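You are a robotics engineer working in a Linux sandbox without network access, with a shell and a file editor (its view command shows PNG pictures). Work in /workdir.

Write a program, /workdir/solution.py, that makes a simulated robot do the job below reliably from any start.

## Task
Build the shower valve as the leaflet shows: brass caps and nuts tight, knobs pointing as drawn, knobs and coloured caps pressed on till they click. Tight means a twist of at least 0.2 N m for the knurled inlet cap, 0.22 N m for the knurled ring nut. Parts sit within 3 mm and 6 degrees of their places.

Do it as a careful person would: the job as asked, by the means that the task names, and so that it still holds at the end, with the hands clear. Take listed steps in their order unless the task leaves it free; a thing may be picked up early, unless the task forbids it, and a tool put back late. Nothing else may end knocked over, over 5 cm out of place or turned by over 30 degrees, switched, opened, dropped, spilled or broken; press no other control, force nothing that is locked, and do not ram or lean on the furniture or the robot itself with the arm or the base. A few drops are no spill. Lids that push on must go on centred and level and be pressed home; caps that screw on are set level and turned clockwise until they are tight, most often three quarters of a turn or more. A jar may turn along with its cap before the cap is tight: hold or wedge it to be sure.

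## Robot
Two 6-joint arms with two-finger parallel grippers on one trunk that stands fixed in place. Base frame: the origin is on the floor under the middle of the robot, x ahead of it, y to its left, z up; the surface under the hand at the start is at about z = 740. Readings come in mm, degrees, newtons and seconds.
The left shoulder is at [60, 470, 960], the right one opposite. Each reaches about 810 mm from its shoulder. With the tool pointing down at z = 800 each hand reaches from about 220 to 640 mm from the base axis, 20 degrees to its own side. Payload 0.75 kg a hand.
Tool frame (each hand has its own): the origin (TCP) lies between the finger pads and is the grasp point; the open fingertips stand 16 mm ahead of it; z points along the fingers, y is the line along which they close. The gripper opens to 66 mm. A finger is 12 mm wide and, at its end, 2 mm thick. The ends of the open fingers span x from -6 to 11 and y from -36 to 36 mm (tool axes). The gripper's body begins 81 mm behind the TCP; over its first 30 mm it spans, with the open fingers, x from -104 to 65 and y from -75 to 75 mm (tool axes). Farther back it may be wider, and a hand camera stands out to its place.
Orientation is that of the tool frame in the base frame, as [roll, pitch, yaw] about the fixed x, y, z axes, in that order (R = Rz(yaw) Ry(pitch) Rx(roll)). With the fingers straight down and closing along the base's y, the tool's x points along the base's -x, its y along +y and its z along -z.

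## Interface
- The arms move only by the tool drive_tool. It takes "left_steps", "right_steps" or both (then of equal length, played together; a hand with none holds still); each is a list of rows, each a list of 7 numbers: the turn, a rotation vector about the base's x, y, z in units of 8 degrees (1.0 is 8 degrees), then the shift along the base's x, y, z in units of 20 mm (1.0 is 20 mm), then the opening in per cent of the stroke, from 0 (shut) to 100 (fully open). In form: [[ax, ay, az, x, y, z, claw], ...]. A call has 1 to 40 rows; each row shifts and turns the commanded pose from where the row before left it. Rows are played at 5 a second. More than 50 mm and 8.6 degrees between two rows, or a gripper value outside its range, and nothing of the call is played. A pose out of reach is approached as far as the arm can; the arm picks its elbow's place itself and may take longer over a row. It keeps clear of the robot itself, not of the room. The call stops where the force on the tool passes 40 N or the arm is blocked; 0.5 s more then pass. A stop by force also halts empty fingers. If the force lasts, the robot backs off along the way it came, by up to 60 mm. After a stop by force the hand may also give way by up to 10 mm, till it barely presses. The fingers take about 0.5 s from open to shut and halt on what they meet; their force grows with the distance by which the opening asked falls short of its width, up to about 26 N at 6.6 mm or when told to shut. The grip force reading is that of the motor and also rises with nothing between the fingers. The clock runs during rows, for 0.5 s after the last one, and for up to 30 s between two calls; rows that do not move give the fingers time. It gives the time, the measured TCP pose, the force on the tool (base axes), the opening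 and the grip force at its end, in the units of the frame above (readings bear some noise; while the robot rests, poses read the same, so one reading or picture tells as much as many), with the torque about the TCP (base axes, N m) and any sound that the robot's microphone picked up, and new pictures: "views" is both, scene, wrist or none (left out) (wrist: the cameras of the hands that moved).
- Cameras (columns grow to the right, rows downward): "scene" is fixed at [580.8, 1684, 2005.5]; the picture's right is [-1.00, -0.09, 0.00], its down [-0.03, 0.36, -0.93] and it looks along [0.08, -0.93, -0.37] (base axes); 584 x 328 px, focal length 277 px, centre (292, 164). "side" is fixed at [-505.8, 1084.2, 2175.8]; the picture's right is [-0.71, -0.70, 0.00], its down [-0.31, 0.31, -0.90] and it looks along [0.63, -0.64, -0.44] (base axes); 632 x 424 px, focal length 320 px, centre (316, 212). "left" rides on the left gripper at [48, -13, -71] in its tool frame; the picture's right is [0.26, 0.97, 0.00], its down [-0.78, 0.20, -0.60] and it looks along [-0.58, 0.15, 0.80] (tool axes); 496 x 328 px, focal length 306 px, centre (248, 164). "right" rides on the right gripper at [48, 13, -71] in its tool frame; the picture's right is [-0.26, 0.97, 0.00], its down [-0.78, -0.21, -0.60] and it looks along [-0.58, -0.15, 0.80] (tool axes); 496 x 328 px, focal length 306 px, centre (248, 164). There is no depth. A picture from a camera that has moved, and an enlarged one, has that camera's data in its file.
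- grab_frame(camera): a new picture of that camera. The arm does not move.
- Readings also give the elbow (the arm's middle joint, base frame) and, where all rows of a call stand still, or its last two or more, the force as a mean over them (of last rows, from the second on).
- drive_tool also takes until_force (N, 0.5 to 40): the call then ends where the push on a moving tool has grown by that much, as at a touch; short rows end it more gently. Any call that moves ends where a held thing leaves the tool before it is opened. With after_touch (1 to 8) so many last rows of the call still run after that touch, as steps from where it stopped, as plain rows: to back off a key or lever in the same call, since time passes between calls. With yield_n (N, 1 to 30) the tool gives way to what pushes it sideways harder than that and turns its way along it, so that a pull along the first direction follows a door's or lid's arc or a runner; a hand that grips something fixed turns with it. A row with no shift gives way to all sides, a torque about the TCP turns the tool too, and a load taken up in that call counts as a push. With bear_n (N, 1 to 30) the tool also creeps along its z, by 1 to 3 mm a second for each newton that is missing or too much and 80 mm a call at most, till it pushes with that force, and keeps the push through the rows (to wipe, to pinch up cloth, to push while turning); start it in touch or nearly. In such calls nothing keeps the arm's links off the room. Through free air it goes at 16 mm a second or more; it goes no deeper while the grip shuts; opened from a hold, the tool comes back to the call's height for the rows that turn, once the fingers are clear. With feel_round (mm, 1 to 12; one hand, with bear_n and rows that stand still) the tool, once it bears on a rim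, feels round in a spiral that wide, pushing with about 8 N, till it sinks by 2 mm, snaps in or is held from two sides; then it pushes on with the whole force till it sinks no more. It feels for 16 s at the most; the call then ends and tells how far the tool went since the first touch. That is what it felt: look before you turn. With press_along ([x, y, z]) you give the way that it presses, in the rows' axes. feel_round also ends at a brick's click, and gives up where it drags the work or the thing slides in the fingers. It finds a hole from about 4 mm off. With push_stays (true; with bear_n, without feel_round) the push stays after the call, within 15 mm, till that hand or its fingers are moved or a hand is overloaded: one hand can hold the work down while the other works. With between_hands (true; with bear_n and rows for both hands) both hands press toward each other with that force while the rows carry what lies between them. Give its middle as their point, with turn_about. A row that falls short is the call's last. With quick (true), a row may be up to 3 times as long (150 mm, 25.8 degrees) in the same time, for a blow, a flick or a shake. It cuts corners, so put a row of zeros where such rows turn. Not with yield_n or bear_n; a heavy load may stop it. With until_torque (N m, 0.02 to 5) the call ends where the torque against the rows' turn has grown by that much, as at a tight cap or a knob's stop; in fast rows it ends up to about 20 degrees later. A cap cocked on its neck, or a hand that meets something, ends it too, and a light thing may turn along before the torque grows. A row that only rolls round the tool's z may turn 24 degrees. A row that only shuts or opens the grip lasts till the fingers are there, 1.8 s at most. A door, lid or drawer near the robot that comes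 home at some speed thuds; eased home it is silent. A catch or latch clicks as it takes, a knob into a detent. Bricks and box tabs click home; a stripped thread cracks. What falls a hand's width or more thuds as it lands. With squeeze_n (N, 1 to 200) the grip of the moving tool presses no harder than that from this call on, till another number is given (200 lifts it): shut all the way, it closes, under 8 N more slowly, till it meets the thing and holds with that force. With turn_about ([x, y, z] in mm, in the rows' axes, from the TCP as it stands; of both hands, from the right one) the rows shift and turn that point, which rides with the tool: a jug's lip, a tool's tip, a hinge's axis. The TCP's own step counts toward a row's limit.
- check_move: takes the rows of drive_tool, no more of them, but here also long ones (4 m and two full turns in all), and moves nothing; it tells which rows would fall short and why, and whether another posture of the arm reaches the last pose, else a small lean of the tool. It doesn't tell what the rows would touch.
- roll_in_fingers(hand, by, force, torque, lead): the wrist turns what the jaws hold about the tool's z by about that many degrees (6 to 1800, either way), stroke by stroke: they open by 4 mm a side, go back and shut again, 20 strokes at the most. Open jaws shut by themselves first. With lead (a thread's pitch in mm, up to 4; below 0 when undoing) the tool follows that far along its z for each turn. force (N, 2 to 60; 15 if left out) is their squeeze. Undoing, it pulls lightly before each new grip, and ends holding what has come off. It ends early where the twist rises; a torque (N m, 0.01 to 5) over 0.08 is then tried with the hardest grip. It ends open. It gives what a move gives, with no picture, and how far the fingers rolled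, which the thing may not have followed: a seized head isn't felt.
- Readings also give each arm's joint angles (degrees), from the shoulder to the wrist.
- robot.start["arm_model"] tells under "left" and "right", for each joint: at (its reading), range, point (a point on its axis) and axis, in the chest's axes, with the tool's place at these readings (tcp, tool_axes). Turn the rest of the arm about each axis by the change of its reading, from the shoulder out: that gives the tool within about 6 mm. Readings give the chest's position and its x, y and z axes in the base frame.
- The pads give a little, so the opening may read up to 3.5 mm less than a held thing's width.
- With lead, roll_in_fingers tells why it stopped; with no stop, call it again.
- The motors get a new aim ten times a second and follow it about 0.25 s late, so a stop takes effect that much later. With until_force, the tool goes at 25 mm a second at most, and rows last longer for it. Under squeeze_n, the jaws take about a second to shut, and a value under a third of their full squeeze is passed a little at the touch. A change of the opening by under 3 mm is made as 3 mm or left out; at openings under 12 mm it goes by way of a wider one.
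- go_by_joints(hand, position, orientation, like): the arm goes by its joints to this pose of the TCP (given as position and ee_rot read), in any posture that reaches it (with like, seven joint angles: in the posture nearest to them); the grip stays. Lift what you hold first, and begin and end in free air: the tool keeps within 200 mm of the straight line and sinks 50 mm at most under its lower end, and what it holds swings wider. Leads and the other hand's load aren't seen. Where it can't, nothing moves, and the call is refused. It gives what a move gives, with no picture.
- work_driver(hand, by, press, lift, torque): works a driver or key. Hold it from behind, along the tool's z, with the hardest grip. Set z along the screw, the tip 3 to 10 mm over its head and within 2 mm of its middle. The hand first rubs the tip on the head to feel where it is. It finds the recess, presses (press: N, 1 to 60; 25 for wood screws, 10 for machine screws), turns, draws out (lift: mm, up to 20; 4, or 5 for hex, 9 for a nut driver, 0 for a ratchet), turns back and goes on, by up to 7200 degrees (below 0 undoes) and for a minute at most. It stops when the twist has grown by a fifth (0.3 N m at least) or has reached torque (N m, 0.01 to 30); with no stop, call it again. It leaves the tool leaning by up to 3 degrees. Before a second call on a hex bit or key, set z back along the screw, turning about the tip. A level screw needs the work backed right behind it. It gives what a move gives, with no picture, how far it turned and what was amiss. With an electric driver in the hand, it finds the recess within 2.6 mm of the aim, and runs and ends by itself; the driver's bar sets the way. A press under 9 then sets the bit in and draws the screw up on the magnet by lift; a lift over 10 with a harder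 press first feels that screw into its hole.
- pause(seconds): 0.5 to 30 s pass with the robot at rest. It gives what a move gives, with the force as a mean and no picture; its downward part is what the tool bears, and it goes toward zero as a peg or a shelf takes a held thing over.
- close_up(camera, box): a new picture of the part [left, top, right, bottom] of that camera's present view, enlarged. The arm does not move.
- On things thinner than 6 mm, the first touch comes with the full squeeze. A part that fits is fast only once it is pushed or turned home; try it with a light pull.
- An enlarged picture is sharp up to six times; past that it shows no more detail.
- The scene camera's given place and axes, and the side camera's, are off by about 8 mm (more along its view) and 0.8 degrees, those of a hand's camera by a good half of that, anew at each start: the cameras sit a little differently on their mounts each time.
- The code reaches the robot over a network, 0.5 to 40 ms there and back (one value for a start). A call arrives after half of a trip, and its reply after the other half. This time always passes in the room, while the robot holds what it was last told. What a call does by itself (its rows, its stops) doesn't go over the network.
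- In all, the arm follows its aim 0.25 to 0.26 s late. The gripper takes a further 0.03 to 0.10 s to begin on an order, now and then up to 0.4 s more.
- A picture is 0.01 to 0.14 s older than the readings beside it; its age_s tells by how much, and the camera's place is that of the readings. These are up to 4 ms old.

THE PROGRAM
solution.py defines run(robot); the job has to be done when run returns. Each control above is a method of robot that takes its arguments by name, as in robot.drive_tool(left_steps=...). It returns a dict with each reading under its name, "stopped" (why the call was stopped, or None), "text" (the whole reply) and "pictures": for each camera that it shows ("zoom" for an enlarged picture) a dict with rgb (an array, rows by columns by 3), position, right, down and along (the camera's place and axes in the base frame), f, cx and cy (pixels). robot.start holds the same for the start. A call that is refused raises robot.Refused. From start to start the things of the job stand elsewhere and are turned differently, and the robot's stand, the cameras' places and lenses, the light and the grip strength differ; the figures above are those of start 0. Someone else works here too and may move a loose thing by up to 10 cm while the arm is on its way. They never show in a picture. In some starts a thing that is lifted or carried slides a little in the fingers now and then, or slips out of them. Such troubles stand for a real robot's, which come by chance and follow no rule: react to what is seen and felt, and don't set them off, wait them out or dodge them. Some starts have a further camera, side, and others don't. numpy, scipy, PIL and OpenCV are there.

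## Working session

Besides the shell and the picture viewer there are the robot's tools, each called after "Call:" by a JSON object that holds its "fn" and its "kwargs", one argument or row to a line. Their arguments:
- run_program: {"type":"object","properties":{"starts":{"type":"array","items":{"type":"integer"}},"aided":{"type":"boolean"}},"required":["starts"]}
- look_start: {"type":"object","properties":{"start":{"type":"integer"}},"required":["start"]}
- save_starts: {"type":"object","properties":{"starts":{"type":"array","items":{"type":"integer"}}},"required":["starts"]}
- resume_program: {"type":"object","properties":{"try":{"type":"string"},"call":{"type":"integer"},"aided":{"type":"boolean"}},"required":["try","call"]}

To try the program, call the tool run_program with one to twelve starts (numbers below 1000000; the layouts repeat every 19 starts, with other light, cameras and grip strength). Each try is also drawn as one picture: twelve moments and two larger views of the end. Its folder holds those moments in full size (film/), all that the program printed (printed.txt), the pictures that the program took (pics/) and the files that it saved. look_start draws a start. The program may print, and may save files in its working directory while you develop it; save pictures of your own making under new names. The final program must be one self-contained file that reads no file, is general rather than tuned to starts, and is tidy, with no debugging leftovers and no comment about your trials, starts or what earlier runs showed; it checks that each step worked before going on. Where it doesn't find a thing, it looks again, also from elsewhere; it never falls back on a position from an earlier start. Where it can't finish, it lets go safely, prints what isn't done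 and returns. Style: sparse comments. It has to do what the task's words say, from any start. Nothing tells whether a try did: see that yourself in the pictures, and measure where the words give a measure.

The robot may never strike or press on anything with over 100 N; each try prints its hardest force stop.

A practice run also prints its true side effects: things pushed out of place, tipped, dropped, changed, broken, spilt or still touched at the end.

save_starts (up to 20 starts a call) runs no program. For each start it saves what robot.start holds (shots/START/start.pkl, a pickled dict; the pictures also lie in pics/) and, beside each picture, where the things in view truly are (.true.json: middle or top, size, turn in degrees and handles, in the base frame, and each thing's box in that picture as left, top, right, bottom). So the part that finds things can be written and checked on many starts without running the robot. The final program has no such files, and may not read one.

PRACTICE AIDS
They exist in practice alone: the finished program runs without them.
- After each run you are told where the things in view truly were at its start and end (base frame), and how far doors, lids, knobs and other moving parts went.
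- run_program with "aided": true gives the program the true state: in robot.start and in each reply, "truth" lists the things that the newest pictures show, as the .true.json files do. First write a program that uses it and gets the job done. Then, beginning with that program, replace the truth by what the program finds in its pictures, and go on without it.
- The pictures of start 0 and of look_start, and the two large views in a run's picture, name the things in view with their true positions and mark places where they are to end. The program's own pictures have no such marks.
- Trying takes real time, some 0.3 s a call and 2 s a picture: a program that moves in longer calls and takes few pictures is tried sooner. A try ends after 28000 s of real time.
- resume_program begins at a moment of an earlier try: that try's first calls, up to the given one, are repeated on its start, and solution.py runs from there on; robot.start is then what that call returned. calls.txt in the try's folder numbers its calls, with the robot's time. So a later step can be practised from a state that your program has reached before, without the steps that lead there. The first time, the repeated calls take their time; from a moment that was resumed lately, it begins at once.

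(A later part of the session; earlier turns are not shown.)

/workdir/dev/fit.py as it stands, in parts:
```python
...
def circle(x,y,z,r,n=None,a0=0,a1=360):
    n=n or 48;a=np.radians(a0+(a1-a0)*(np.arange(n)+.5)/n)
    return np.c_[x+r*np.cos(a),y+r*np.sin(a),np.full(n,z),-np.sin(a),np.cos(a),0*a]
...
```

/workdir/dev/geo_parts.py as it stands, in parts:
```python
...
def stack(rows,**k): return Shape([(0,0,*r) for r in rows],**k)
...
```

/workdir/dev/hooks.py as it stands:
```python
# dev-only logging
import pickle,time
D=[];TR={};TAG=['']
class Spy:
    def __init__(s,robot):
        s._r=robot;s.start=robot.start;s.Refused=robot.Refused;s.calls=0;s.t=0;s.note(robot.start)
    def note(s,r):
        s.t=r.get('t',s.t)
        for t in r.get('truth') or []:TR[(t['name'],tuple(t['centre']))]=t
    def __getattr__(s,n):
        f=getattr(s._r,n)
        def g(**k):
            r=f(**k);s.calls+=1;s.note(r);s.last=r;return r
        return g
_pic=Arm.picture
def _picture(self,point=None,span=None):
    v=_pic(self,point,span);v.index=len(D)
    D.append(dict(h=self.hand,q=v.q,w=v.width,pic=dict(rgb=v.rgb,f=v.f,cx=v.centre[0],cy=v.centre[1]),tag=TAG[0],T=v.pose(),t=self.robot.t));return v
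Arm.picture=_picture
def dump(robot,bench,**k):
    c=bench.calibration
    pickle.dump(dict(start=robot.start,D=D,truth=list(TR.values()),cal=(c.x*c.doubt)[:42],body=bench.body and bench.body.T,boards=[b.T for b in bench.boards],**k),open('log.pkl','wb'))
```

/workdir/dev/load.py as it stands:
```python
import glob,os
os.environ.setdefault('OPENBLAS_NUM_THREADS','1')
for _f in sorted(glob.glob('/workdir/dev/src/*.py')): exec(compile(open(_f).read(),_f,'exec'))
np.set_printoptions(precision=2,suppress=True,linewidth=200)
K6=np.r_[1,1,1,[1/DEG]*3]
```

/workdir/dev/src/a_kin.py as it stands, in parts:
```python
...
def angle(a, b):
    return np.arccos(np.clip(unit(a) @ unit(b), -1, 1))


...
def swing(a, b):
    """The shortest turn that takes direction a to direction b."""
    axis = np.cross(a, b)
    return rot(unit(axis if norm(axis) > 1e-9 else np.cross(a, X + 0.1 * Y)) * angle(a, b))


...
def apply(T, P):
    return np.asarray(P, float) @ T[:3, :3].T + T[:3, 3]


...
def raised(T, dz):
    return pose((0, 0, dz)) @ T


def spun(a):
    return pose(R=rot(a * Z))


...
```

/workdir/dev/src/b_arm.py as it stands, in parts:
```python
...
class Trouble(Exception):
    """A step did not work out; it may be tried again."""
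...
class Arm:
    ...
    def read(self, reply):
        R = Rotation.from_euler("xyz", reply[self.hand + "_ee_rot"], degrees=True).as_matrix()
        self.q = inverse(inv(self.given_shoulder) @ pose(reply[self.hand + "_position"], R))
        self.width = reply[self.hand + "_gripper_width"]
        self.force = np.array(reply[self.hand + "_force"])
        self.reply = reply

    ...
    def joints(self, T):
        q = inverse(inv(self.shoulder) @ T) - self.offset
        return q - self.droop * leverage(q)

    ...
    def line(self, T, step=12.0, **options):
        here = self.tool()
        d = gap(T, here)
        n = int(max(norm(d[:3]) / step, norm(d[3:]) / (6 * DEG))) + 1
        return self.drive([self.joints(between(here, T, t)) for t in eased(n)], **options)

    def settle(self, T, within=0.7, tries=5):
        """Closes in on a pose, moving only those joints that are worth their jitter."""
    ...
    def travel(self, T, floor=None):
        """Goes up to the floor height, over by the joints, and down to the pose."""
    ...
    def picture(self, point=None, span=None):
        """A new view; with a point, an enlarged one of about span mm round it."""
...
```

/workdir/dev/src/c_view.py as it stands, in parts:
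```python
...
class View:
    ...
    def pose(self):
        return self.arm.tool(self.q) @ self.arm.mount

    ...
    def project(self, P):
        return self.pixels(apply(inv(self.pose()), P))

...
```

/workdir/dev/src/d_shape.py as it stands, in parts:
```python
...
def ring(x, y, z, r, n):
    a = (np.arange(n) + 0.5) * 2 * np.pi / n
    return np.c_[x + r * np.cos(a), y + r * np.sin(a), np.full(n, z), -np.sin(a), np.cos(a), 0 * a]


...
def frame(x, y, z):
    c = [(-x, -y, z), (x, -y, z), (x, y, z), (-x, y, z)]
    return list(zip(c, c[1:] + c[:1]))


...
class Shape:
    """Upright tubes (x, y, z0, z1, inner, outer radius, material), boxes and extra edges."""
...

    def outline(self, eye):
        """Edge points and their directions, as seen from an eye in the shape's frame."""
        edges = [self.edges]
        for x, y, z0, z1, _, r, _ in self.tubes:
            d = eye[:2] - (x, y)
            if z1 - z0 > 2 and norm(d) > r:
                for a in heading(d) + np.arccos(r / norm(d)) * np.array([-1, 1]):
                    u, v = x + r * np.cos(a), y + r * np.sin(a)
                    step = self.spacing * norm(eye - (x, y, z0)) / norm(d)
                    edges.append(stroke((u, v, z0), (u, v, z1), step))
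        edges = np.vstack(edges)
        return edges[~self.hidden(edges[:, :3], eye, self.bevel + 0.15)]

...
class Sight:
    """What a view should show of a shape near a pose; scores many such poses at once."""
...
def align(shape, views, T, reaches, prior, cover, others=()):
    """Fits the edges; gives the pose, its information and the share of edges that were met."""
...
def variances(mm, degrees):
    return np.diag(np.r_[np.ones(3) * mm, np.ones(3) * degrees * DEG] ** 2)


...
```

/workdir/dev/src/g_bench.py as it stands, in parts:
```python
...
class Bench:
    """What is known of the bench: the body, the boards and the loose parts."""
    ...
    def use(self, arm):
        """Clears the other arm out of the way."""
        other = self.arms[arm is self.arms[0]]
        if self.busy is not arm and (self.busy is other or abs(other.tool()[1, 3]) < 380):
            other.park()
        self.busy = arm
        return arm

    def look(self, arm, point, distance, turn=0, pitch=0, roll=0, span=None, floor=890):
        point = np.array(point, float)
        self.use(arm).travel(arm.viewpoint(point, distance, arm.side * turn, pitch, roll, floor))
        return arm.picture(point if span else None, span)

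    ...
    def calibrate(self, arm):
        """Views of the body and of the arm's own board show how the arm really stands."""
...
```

View /tmp/m.png

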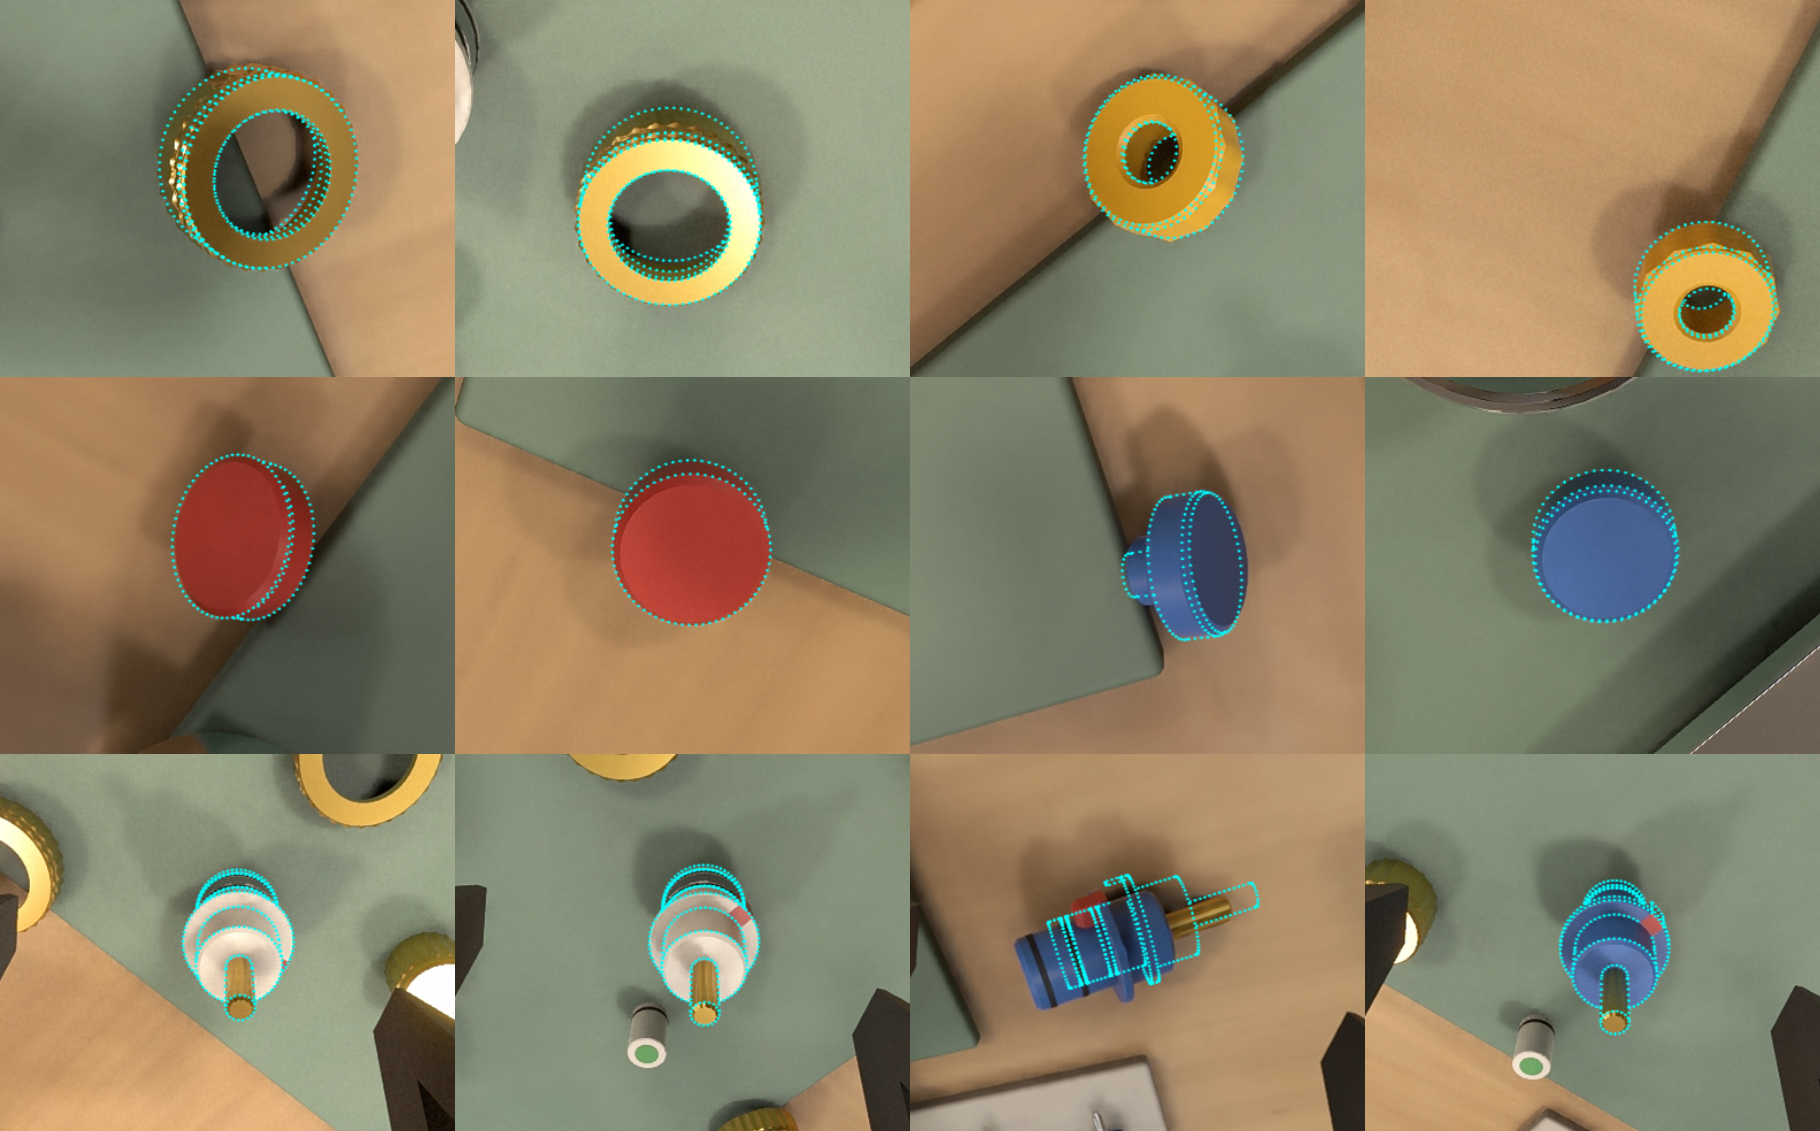

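```bash
cd /workdir/dev
python3 - <<'E'
p='src/d_shape.py'
s=open(p).read()
s=s.replace('''    def outline(self, eye):''','''    def distance(self, P):
        """From points to the shape, with its tubes taken as solid."""
        sides = [np.stack([np.hypot(P[..., 0] - x, P[..., 1] - y) - r, np.maximum(z0 - P[..., 2], P[..., 2] - z1)], -1)
                 for x, y, z0, z1, _, r, _ in self.tubes]
        sides += [np.maximum(lo - P, P - hi) for lo, hi, _ in self.boxes]
        return np.min([norm(np.maximum(d, 0), axis=-1) + np.minimum(d.max(-1), 0) for d in sides], axis=0)

    def outline(self, eye):''')
open(p,'w').write(s)
E
cat > src/e_things.py <<'E'

# ------------------------------------------------------------------ things

TABLE, BOARD = 740.0, 748.0
INLET, SOCKET = 102.0, 38.0

MAT_SHAPE = Shape(boxes=[((-135, -125, 0), (135, 125, 8), MAT)], lines=frame(135, 125, 8), spacing=6)


def body_shape(fitted=()):
    """The valve body (x from red to blue, the dots toward -y) with the steps done so far."""
    tubes, lines = [], frame(124.5, 44.6, 4.7)
    for side, bore, dot in ((-1, 14.7, RED), (1, 11.7, BLUE)):
        tubes += [(side * SOCKET, 0, 50.3, 60, bore, 17.5, BRASS), (side * SOCKET, 0, 34.2, 50.3, bore, 20.1, BRASS),
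                  (side * INLET, 0, 25.8, 39.5, 7.3, 10.2, BRASS), (side * INLET, 0, 8, 25.8, 7.3, 13.5, BRASS),
                  (side * 69, 0, 34.2, 47.9, 0, 3.3, BRASS), (0, side * 20, 34.2, 47.9, 0, 3.3, BRASS),
                  (side * 90, -32, 5, 5.2, 0, 5.75, dot)]
    boxes = [((-125, -45, 0), (125, 45, 5), GREY), ((-75, -26, 5), (75, 26, 34.2), BRASS),
             ((-125, -10, 8), (125, 10, 24), BRASS), ((28, 0, 9), (48, 54, 29), BRASS)]
    for kind, at in fitted:
        shape, d = kind.shape, np.array([at, 0, kind.seat])
        tubes += [(x + at, y, z0 + kind.seat, z1 + kind.seat, *rest) for x, y, z0, z1, *rest in shape.tubes]
        boxes += [(lo + d, hi + d, material) for lo, hi, material in shape.boxes]
        lines += [(a + d, b + d) for a, b in shape.lines]
    return Shape(tubes, boxes, lines, spacing=3)


def lug(half, reach, root, z0, z1, material):
    """A box that stands out toward -y, and its edges."""
    lines = [((x, -reach, z), (x, -root, z)) for x in (half, -half) for z in (z0, z1)]
    lines += [((x, -reach, z0), (x, -reach, z1)) for x in (half, -half)]
    lines += [((-half, -reach, z), (half, -reach, z)) for z in (z0, z1)]
    return dict(boxes=[((-half, -reach, z0), (half, 1 - root, z1), material)], lines=lines)


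class Kind:
    """A sort of part, with z up from its foot. The fingertips hold it at the height tips, where
    it is width wide. Its foot meets the body at the height entry and ends at the height seat."""

    def __init__(self, name, rings, tips, width, entry, seat, torque=None, bevel=0.3, spacing=1.6, key=None):
        self.name, self.tips, self.width = name, tips, width
        self.entry, self.seat, self.torque, self.keyed = entry, seat, torque, key is not None
        tubes = [row if len(row) == 7 else (0, 0, *row) for row in rings]
        self.shape = Shape(tubes, bevel=bevel, spacing=spacing, **(key or {}))
        self.plain = Shape(tubes, bevel=bevel, spacing=spacing)
        self.height = self.shape.high[2]


def cartridge(name, r, material):
    rings = [(0, 4.4, 0, r, material), (4.4, 6.3, 0, r + 0.1, DARK), (6.3, 14.4, 0, r, material),
             (14.4, 16.3, 0, r + 0.1, DARK), (16.3, 25.8, 0, r, material), (25.8, 28.2, 0, 17.1, material),
             (28.2, 42.7, 0, 12.5, material), (42.7, 65, 0, 3.85, BRASS)]
    return Kind(name, rings, 31.5, 25, 60, 34.2, bevel=0.1, key=lug(3, 16.95, r, 20.5, 28.4, RED))


def knob(name, hole, seat, key):
    rings = [(0, 32, hole, 20.7, DARK), (0, 22, 0, hole, DARK)]
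    return Kind(name, rings, 16, 41, 99.2, seat, bevel=0.35, key=key)


def index_cap(name, r, peg, material, entry):
    rings = [(8.2, 14, 0, r, material), (0, 8.2, 0, peg, material)]
    return Kind(name, rings, 8.5, 2 * r, entry, entry - 8, bevel=0.1, spacing=1.2)


def cover_plate():
    lines = [((-72, y, 8), (72, y, 8)) for y in (29.6, -29.6)] + [((x, -24, 8), (x, 24, 8)) for x in (77.6, -77.6)]
    for x in (SOCKET, -SOCKET):
        rim = ring(x, 0, 8, 23.7, 32)[:, :3]
        lines += list(zip(rim, np.roll(rim, 1, axis=0)))
    boxes = [((x0, y0, 0), (x1, y1, 7.9), GREY) for x0, x1, y0, y1 in (
        (-78, -62, -24, 24), (-14, 14, -24, 24), (62, 78, -24, 24), (-78, 78, -30, -24), (-78, 78, 24, 30))]
    dots = [(-70, 0, 8, 8.2, 0, 5, RED), (70, 0, 8, 8.2, 0, 5, BLUE)]
    return Kind("cover plate", dots, 0.5, 60, 79.2, 44, spacing=2.5, key=dict(boxes=boxes, lines=lines))


CHECK = Kind("check valve", [(6.1, 24, 0, 7.1, WHITE), (0, 3.9, 0, 7.1, WHITE), (3.9, 6.1, 0, 7.2, DARK),
                             (24, 24.1, 0, 4.5, GREEN)], 15, 14, 39.5, 22, spacing=1)
INLET_CAP = Kind("inlet cap", [(0, 19.4, 10.7, 13.7, BRASS), (19.4, 24, 0, 13, BRASS)], 8, 27, 39.5, 26, 0.2, 0.4)
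THERMOSTAT = cartridge("thermostat cartridge", 13.9, WHITE)
FLOW = cartridge("flow cartridge", 10.9, BLUE)
NUT = Kind("ring nut", [(0, 12.5, 17.5, 19.5, BRASS), (12.5, 16, 12.9, 19.4, BRASS)], 4, 40, 64.4, 50, 0.22, 0.05)
STOP = Kind("stop ring", [(0, 9, 4.1, 10.9, BRASS), (9, 10, 5.2, 10.8, BRASS)], 2.5, 22, 99.2, 76.9, None, 0, 1.2)
SLEEVE = Kind("sleeve", [(0, 45, 21.1, 22.7, CHROME)], 30, 45, 66, 34.2, None, 0.05, 2.2)
PLATE = cover_plate()
TEMPERATURE = knob("temperature knob", 7.9, 87, lug(4.4, 25.4, 20.7, 16.2, 28.4, RED))
LEVER = knob("lever knob", 5.9, 87, lug(3.8, 41.9, 20.7, 20.3, 29.5, CHROME))
RED_CAP = index_cap("red cap", 12.4, 5, RED, TEMPERATURE.seat + 32)
BLUE_CAP = index_cap("blue cap", 10.5, 3.5, BLUE, LEVER.seat + 32)

STEPS = [(CHECK, -INLET), (CHECK, INLET), (INLET_CAP, -INLET), (INLET_CAP, INLET),
         (THERMOSTAT, -SOCKET), (FLOW, SOCKET), (NUT, -SOCKET), (NUT, SOCKET), (STOP, -SOCKET),
         (SLEEVE, -SOCKET), (SLEEVE, SOCKET), (PLATE, 0.0), (TEMPERATURE, -SOCKET), (LEVER, SOCKET),
         (RED_CAP, -SOCKET), (BLUE_CAP, SOCKET)]
BODY_SHAPE = body_shape()


class Part:
    def __init__(self, kind, T):
        self.kind, self.shape, self.T = kind, kind.shape, T

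    def middle(self):
        return apply(self.T, self.shape.middle)

    def tilt(self):
        return angle(self.T[:3, 2], Z)
E
cat > src/h_plan.py <<'E'

# ---------------------------------------------------------------- planning

PAD = 1.5
SPINS = np.arange(0, 360, 15) * DEG


def finger_points(width):
    points = []
    for z in (16, 12, 7, 1, -6, -14, -24, -36, -50, -66):
        t = (16 - z) / 40
        points += [(x, side * (width / 2 + y), z) for x in np.linspace(-1.3 - 14.8 * t, 8.3 + 8.2 * t, 3 + int(2 * t))
                   for y in (4.1 * t, 2.4 + 17.1 * t) for side in (1, -1)]
    return np.array(points)


HOUSING = np.array([(x, y, z) for x in np.linspace(-104, 65, 9) for y in np.linspace(-75, 75, 8) for z in (-81,)]
                   + [(x, y, -69) for x in (35, 62) for y in (-35, 0, 35)])


def opening(kind):
    return min(kind.width + 14, STROKE)


def clearance(points, poses, things):
    """For each pose, the least distance from points that ride with it to these things."""
    P = points @ poses[:, :3, :3].transpose(0, 2, 1) + poses[:, None, :3, 3]
    least = P[..., 2] - TABLE
    for shape, T in things:
        Q = apply(inv(T), P)
        near = ((Q > shape.low - 15) & (Q < shape.high + 15)).all(-1)
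        least[near] = np.minimum(least[near], shape.distance(Q[near]))
    return least.min(1)


def holds(kind, most):
    """Tool poses in a part's frame that lean by up to most degrees, and what speaks against each."""
    found = []
    for lean in np.arange(-most, most + 1, 5):
        R = rot(lean * DEG * Y) @ DOWN
        for depth, cost in ((6, 0), (3.5, 0.7), (2, 2))[:3 if lean else 1]:
            grip = kind.tips + (6 if abs(lean) > 30 else depth)
            G = pose(min(grip, kind.height - 3) * Z - R @ (PAD if abs(lean) < 15 else 3, 0, TIP - depth), R)
            if not lean:
                G = pose((kind.tips + TIP) * Z - R @ (PAD, 0, 0), R)
            found.append((G, cost + (lean / 20) ** 2))
    return found


class Planner:
    """Chooses grasps and places on a bench."""

    def __init__(self, bench):
        self.bench = bench

    def costs(self, arm, poses, width, without=None, rise=30):
        """What speaks against each tool pose; infinite where it is out of reach or touches."""
        poses = np.array(poses)
        slant = np.arccos(np.clip(-poses[:, 2, 2], -1, 1))
        costs = np.where(slant < 58 * DEG, (slant / (30 * DEG)) ** 2, np.inf)
        for i in np.flatnonzero(costs < np.inf):
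            T = poses[i]
            margin = min(arm.margin(U) for U in (T, raised(T, rise), T @ pose(-25 * Z))) / DEG
            q = arm.joints(T)
            costs[i] += np.inf if margin < 2.5 else max(0, 12 - margin) ** 2 / 40 + 0.2 * (q[3] ** 2 + q[5] ** 2)
        i = np.flatnonzero(costs < np.inf)
        things = self.bench.things(without)
        for points, least, ample in ((finger_points(width), 0.8, 5), (HOUSING, 3, 12)):
            room = clearance(points, poses[i], things)
            costs[i] += np.where(room < least, np.inf, 2 * (np.maximum(ample - room, 0) / (ample - least)) ** 2)
        behind = poses[:, 0, 3] - 150 * poses[:, 0, 2] > self.bench.back() + 60
        return np.where(behind, np.inf, costs)

    def picks(self, arm, part, most):
        """The possible grasps of a part: cost, hold and spin about the part's axis."""
        kind = part.kind
        spins = (0, np.pi) if kind is PLATE else SPINS
        options = [(G, cost, a) for G, cost in holds(kind, most) for a in spins]
        local = np.array([spun(a) @ G for G, _, a in options])
        costs = self.costs(arm, part.T @ local, opening(kind), part) + [cost for _, cost, _ in options]
        for width in (opening(kind), kind.width + 3):
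            own = clearance(finger_points(width), raised(local, 2 * TABLE), [(kind.shape, pose(2 * TABLE * Z))])
            costs[own < 0.7] = np.inf
        if kind in (TEMPERATURE, LEVER):
            costs += [3 * np.cos(a) ** 2 if abs(np.cos(a)) < 0.8 else np.inf for _, _, a in options]
        return sorted(((cost, G, a) for cost, (G, _, a) in zip(costs, options) if cost < np.inf), key=lambda p: p[0])

    def direct(self, arm, part, home):
        """The best grasp that takes a part straight to its place: cost, grasp and the part's goal."""
        kind, known, best = part.kind, {}, (np.inf, None, None)
        for cost, G, a in self.picks(arm, part, 0 if kind.torque else 30):
            if cost > best[0]:
                break
            if id(G) not in known:
                poses = [raised(home, 3) @ spun(b) @ G for b in SPINS]
                known[id(G)] = self.costs(arm, poses, min(kind.width + 8, STROKE), part, kind.entry - kind.seat + 35)
            k = int(round(a / SPINS[1])) if kind.keyed else known[id(G)].argmin()
            best = min(best, (cost + known[id(G)][k], spun(a) @ G, home @ spun(SPINS[k] - a)), key=lambda b: b[0])
        return best
E
cat > src/i_job.py <<'E'

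# ----------------------------------------------------------------- the job


class Job:
    def __init__(self, robot):
        self.bench = Bench(robot)
        self.planner = Planner(self.bench)

    def pick(self, arm, part, grasp):
        """Takes a part; gives its pose in the tool frame."""
        bench, kind = self.bench, part.kind
        before = part.T @ grasp @ pose(-(kind.height - kind.tips + 12) * Z)
        arm.claw = 100 * opening(kind) / STROKE
        bench.move(arm, before)
        view = arm.picture(part.middle(), 2 * part.shape.radius + 25)
        cover = variances((1.5, 1.5, 0.5), (1, 1, 2 if kind.keyed else 0.01))
        T, _, met = align(part.shape, [view], part.T, (2, 1.5, 1, 0.7, 0.5, 0.5), part.T, cover, bench.things(part, False))
        note("pre", kind.name, gap(T, part.T) * K6, met)
        if met < 0.15:
            raise Trouble(f"the {kind.name} is no longer where it was")
        part.T = T
        arm.line(raised(T @ grasp, 0.5) @ pose(-5 * Z), 8)
        arm.settle(raised(T @ grasp, 0.5) @ pose(-5 * Z), 1.2, 2)
        arm.line(T @ grasp, 4)
        arm.settle(T @ grasp, 0.8, 3)
        width = arm.grip(0)
        held = inv(arm.tool()) @ T
        note("grip", width, gap(held, inv(grasp)) * K6)
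        if not -5 < width - kind.width < 2.5:
            arm.grip(opening(kind))
            arm.line(before)
            raise Trouble(f"the grip on the {kind.name} failed")
        arm.line(raised(arm.tool(), 25), 8)
        return between_pads(held, kind)

    def sight(self, arm, kind, held, home, wide):
        """Measures the body and the held part in one picture."""
        bench = self.bench
        tool = arm.tool()
        middle = (apply(tool @ held, kind.shape.middle) + home[:3, 3] + (kind.entry - kind.seat) * Z) / 2
        view = arm.picture(middle, 2 * kind.shape.radius + 45)
        cover = variances((1.5, 1.5, 0.4), (0.15, 0.15, 0.5))
        reaches = (2, 1.5, 1, 0.7, 0.5, 0.5) if wide else (1, 0.7, 0.5)
        body, _, body_met = align(bench.body.shape, [view], bench.body.T, reaches, bench.body.T, cover, [(kind.shape, tool @ held)])
        axes = np.kron(np.eye(2), tool[:3, :3])
        cover = axes @ variances((0.7, 0.4, 1.5), (0.7, 2, 1.5 if kind.keyed else 0.01)) @ axes.T
        T, _, met = align(kind.shape, [view], tool @ held, reaches, tool @ held, cover)
        note("sight", "body", gap(body, bench.body.T) * K6, round(body_met, 2), "held", gap(inv(tool) @ T, held) * K6, round(met, 2))
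        show(view, [(bench.body.shape, body), (kind.shape, T)])
        moved = body @ inv(bench.body.T)
        bench.body.T = body
        return inv(tool) @ T, moved @ home


def between_pads(held, kind):
    """Shut pads centre a part and lay its axis in their plane."""
    axis = held[:3, 2]
    point = apply(held, (kind.tips + 3) * Z)
    R = swing(axis, axis * (1, 0, 1)) @ held[:3, :3]
    if kind is PLATE:
        R = swing(R[:, 1], np.sign(R[1, 1]) * Y) @ R
    return pose(point * (1, 0, 1) - R[:, 2] * (kind.tips + 3), R)
E
python3 - <<'E'
p='/workdir/dev/src/g_bench.py'
s=open(p).read()
s=s.replace('''    def look(self, arm,''','''    def things(self, without=None, boards=True):
        """The shapes and poses of all that stands on the table."""
        things = [self.body] + self.boards * boards + self.parts
        return [(thing.shape, thing.T) for thing in things if thing is not without]

    def back(self):
        """How far ahead the boards reach; the leaflet stands behind them."""
        return np.mean([board.T[0, 3] for board in self.boards]) + 135

    def move(self, arm, T, hanging=TIP, without=None):
        """Travels to a pose, just high enough for what hangs under the TCP to pass over all things."""
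        a, b = arm.tool()[:3, 3], T[:3, 3]
        way = (a + np.outer(np.linspace(0, 1, 30), b - a))[:, :2]
        floor = BOARD
        for shape, U in self.things(without, False):
            P = apply(U, shape.points[::7])
            P = P[norm(P[:, None, :2] - way, axis=2).min(1) < 75 + 0.12 * norm(b - a)]
            floor = P[:, 2].max(initial=floor)
        self.use(arm).travel(T, floor + hanging + 20)

    def look(self, arm,''')
open(p,'w').write(s)
E
cat >> hooks.py <<'E'
LOG=open('log.txt','w');RB=[None];NS=[0]
def note(*a):
    print(f'[{RB[0].calls} t{RB[0].t:.0f}]' if RB[0] else '',*[round(x,2) if isinstance(x,float) else x for x in a],file=LOG,flush=True)
def show(v,items):
    img=v.rgb.copy()
    for k,(shape,T) in enumerate(items):
        E=Sight(shape,v,T,1,[o for j,o in enumerate(items) if j!=k]).all_edges
        for p in v.project(apply(T,E[:,:3]))-.5:
            if abs(p).max()<3000:cv2.circle(img,tuple(int(x) for x in np.round(p*8)),6,((0,255,255),(255,0,255))[k%2],-1,cv2.LINE_AA,3)
    cv2.imwrite(f'show_{v.index:03d}.jpg',img[...,::-1]);note('show',v.index)
import types
def save_state(name,job):
    rb=job.bench.robot
    class P(pickle.Pickler):
        def persistent_id(s,o):
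            if o is rb:return 'robot'
            if isinstance(o,(Kind,Shape)):
                for n,g in globals().items():
                    if g is o:return n
                    if isinstance(g,Kind) and g.shape is o:return n+'.shape'
            if isinstance(o,type) and o.__name__ in globals() and globals()[o.__name__] is o:return o.__name__
    P(open(f'state_{name}.pkl','wb')).dump((job,rb.start,rb.calls,TR));note('STATE',name,'call',rb.calls)
def load_state(path,rb):
    class U(pickle.Unpickler):
        def persistent_load(s,n):return rb if n=='robot' else eval(n)
    job,start,calls,tr=U(open(path,'rb')).load();TR.update(tr)
    for a in job.bench.arms:a.read(rb.start)
    rb.start=start;rb.calls=calls
    return job
KINDS=dict(check=CHECK,inlet=INLET_CAP,thermostat=THERMOSTAT,flow=FLOW,nut=NUT,stop=STOP,sleeve=SLEEVE,plate=PLATE,temperature=TEMPERATURE,lever=LEVER)
def kind_of(t):
    if 'size' not in t:return None
    if 'index' in t['name']:return RED_CAP if t['size'][0]>23 else BLUE_CAP
    return next((K for k,K in KINDS.items() if k in t['name']),None)
def brief(r,*names):
    return [(t['name'],t['centre'],t.get('yaw'),t.get('tilt'),t.get('foot_top_z')) for t in r.get('truth') or [] if any(n in t['name'] for n in names)]
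E
cat > ../solution.py <<'E'
exec(open('/workdir/dev/load.py').read());exec(open('/workdir/dev/hooks.py').read())
def run(robot):
    robot=RB[0]=Spy(robot);job=Job(robot);b=job.bench
    try:
        for a in b.arms:TAG[0]='survey';b.calibrate(a)
        save_state('surveyed',job)
    finally: dump(robot,b)
E
python3 -c "
exec(open('load.py').read())
print([ (k.name,k.height) for k,_ in STEPS])"
```

```text
[('check valve', np.float64(24.1)), ('check valve', np.float64(24.1)), ('inlet cap', np.float64(24.0)), ('inlet cap', np.float64(24.0)), ('thermostat cartridge', np.float64(65.0)), ('flow cartridge', np.float64(65.0)), ('ring nut', np.float64(16.0)), ('ring nut', np.float64(16.0)), ('stop ring', np.float64(10.0)), ('sleeve', np.float64(45.0)), ('sleeve', np.float64(45.0)), ('cover plate', np.float64(8.2)), ('temperature knob', np.float64(32.0)), ('lever knob', np.float64(32.0)), ('red cap', np.float64(14.0)), ('blue cap', np.float64(14.0))]
```

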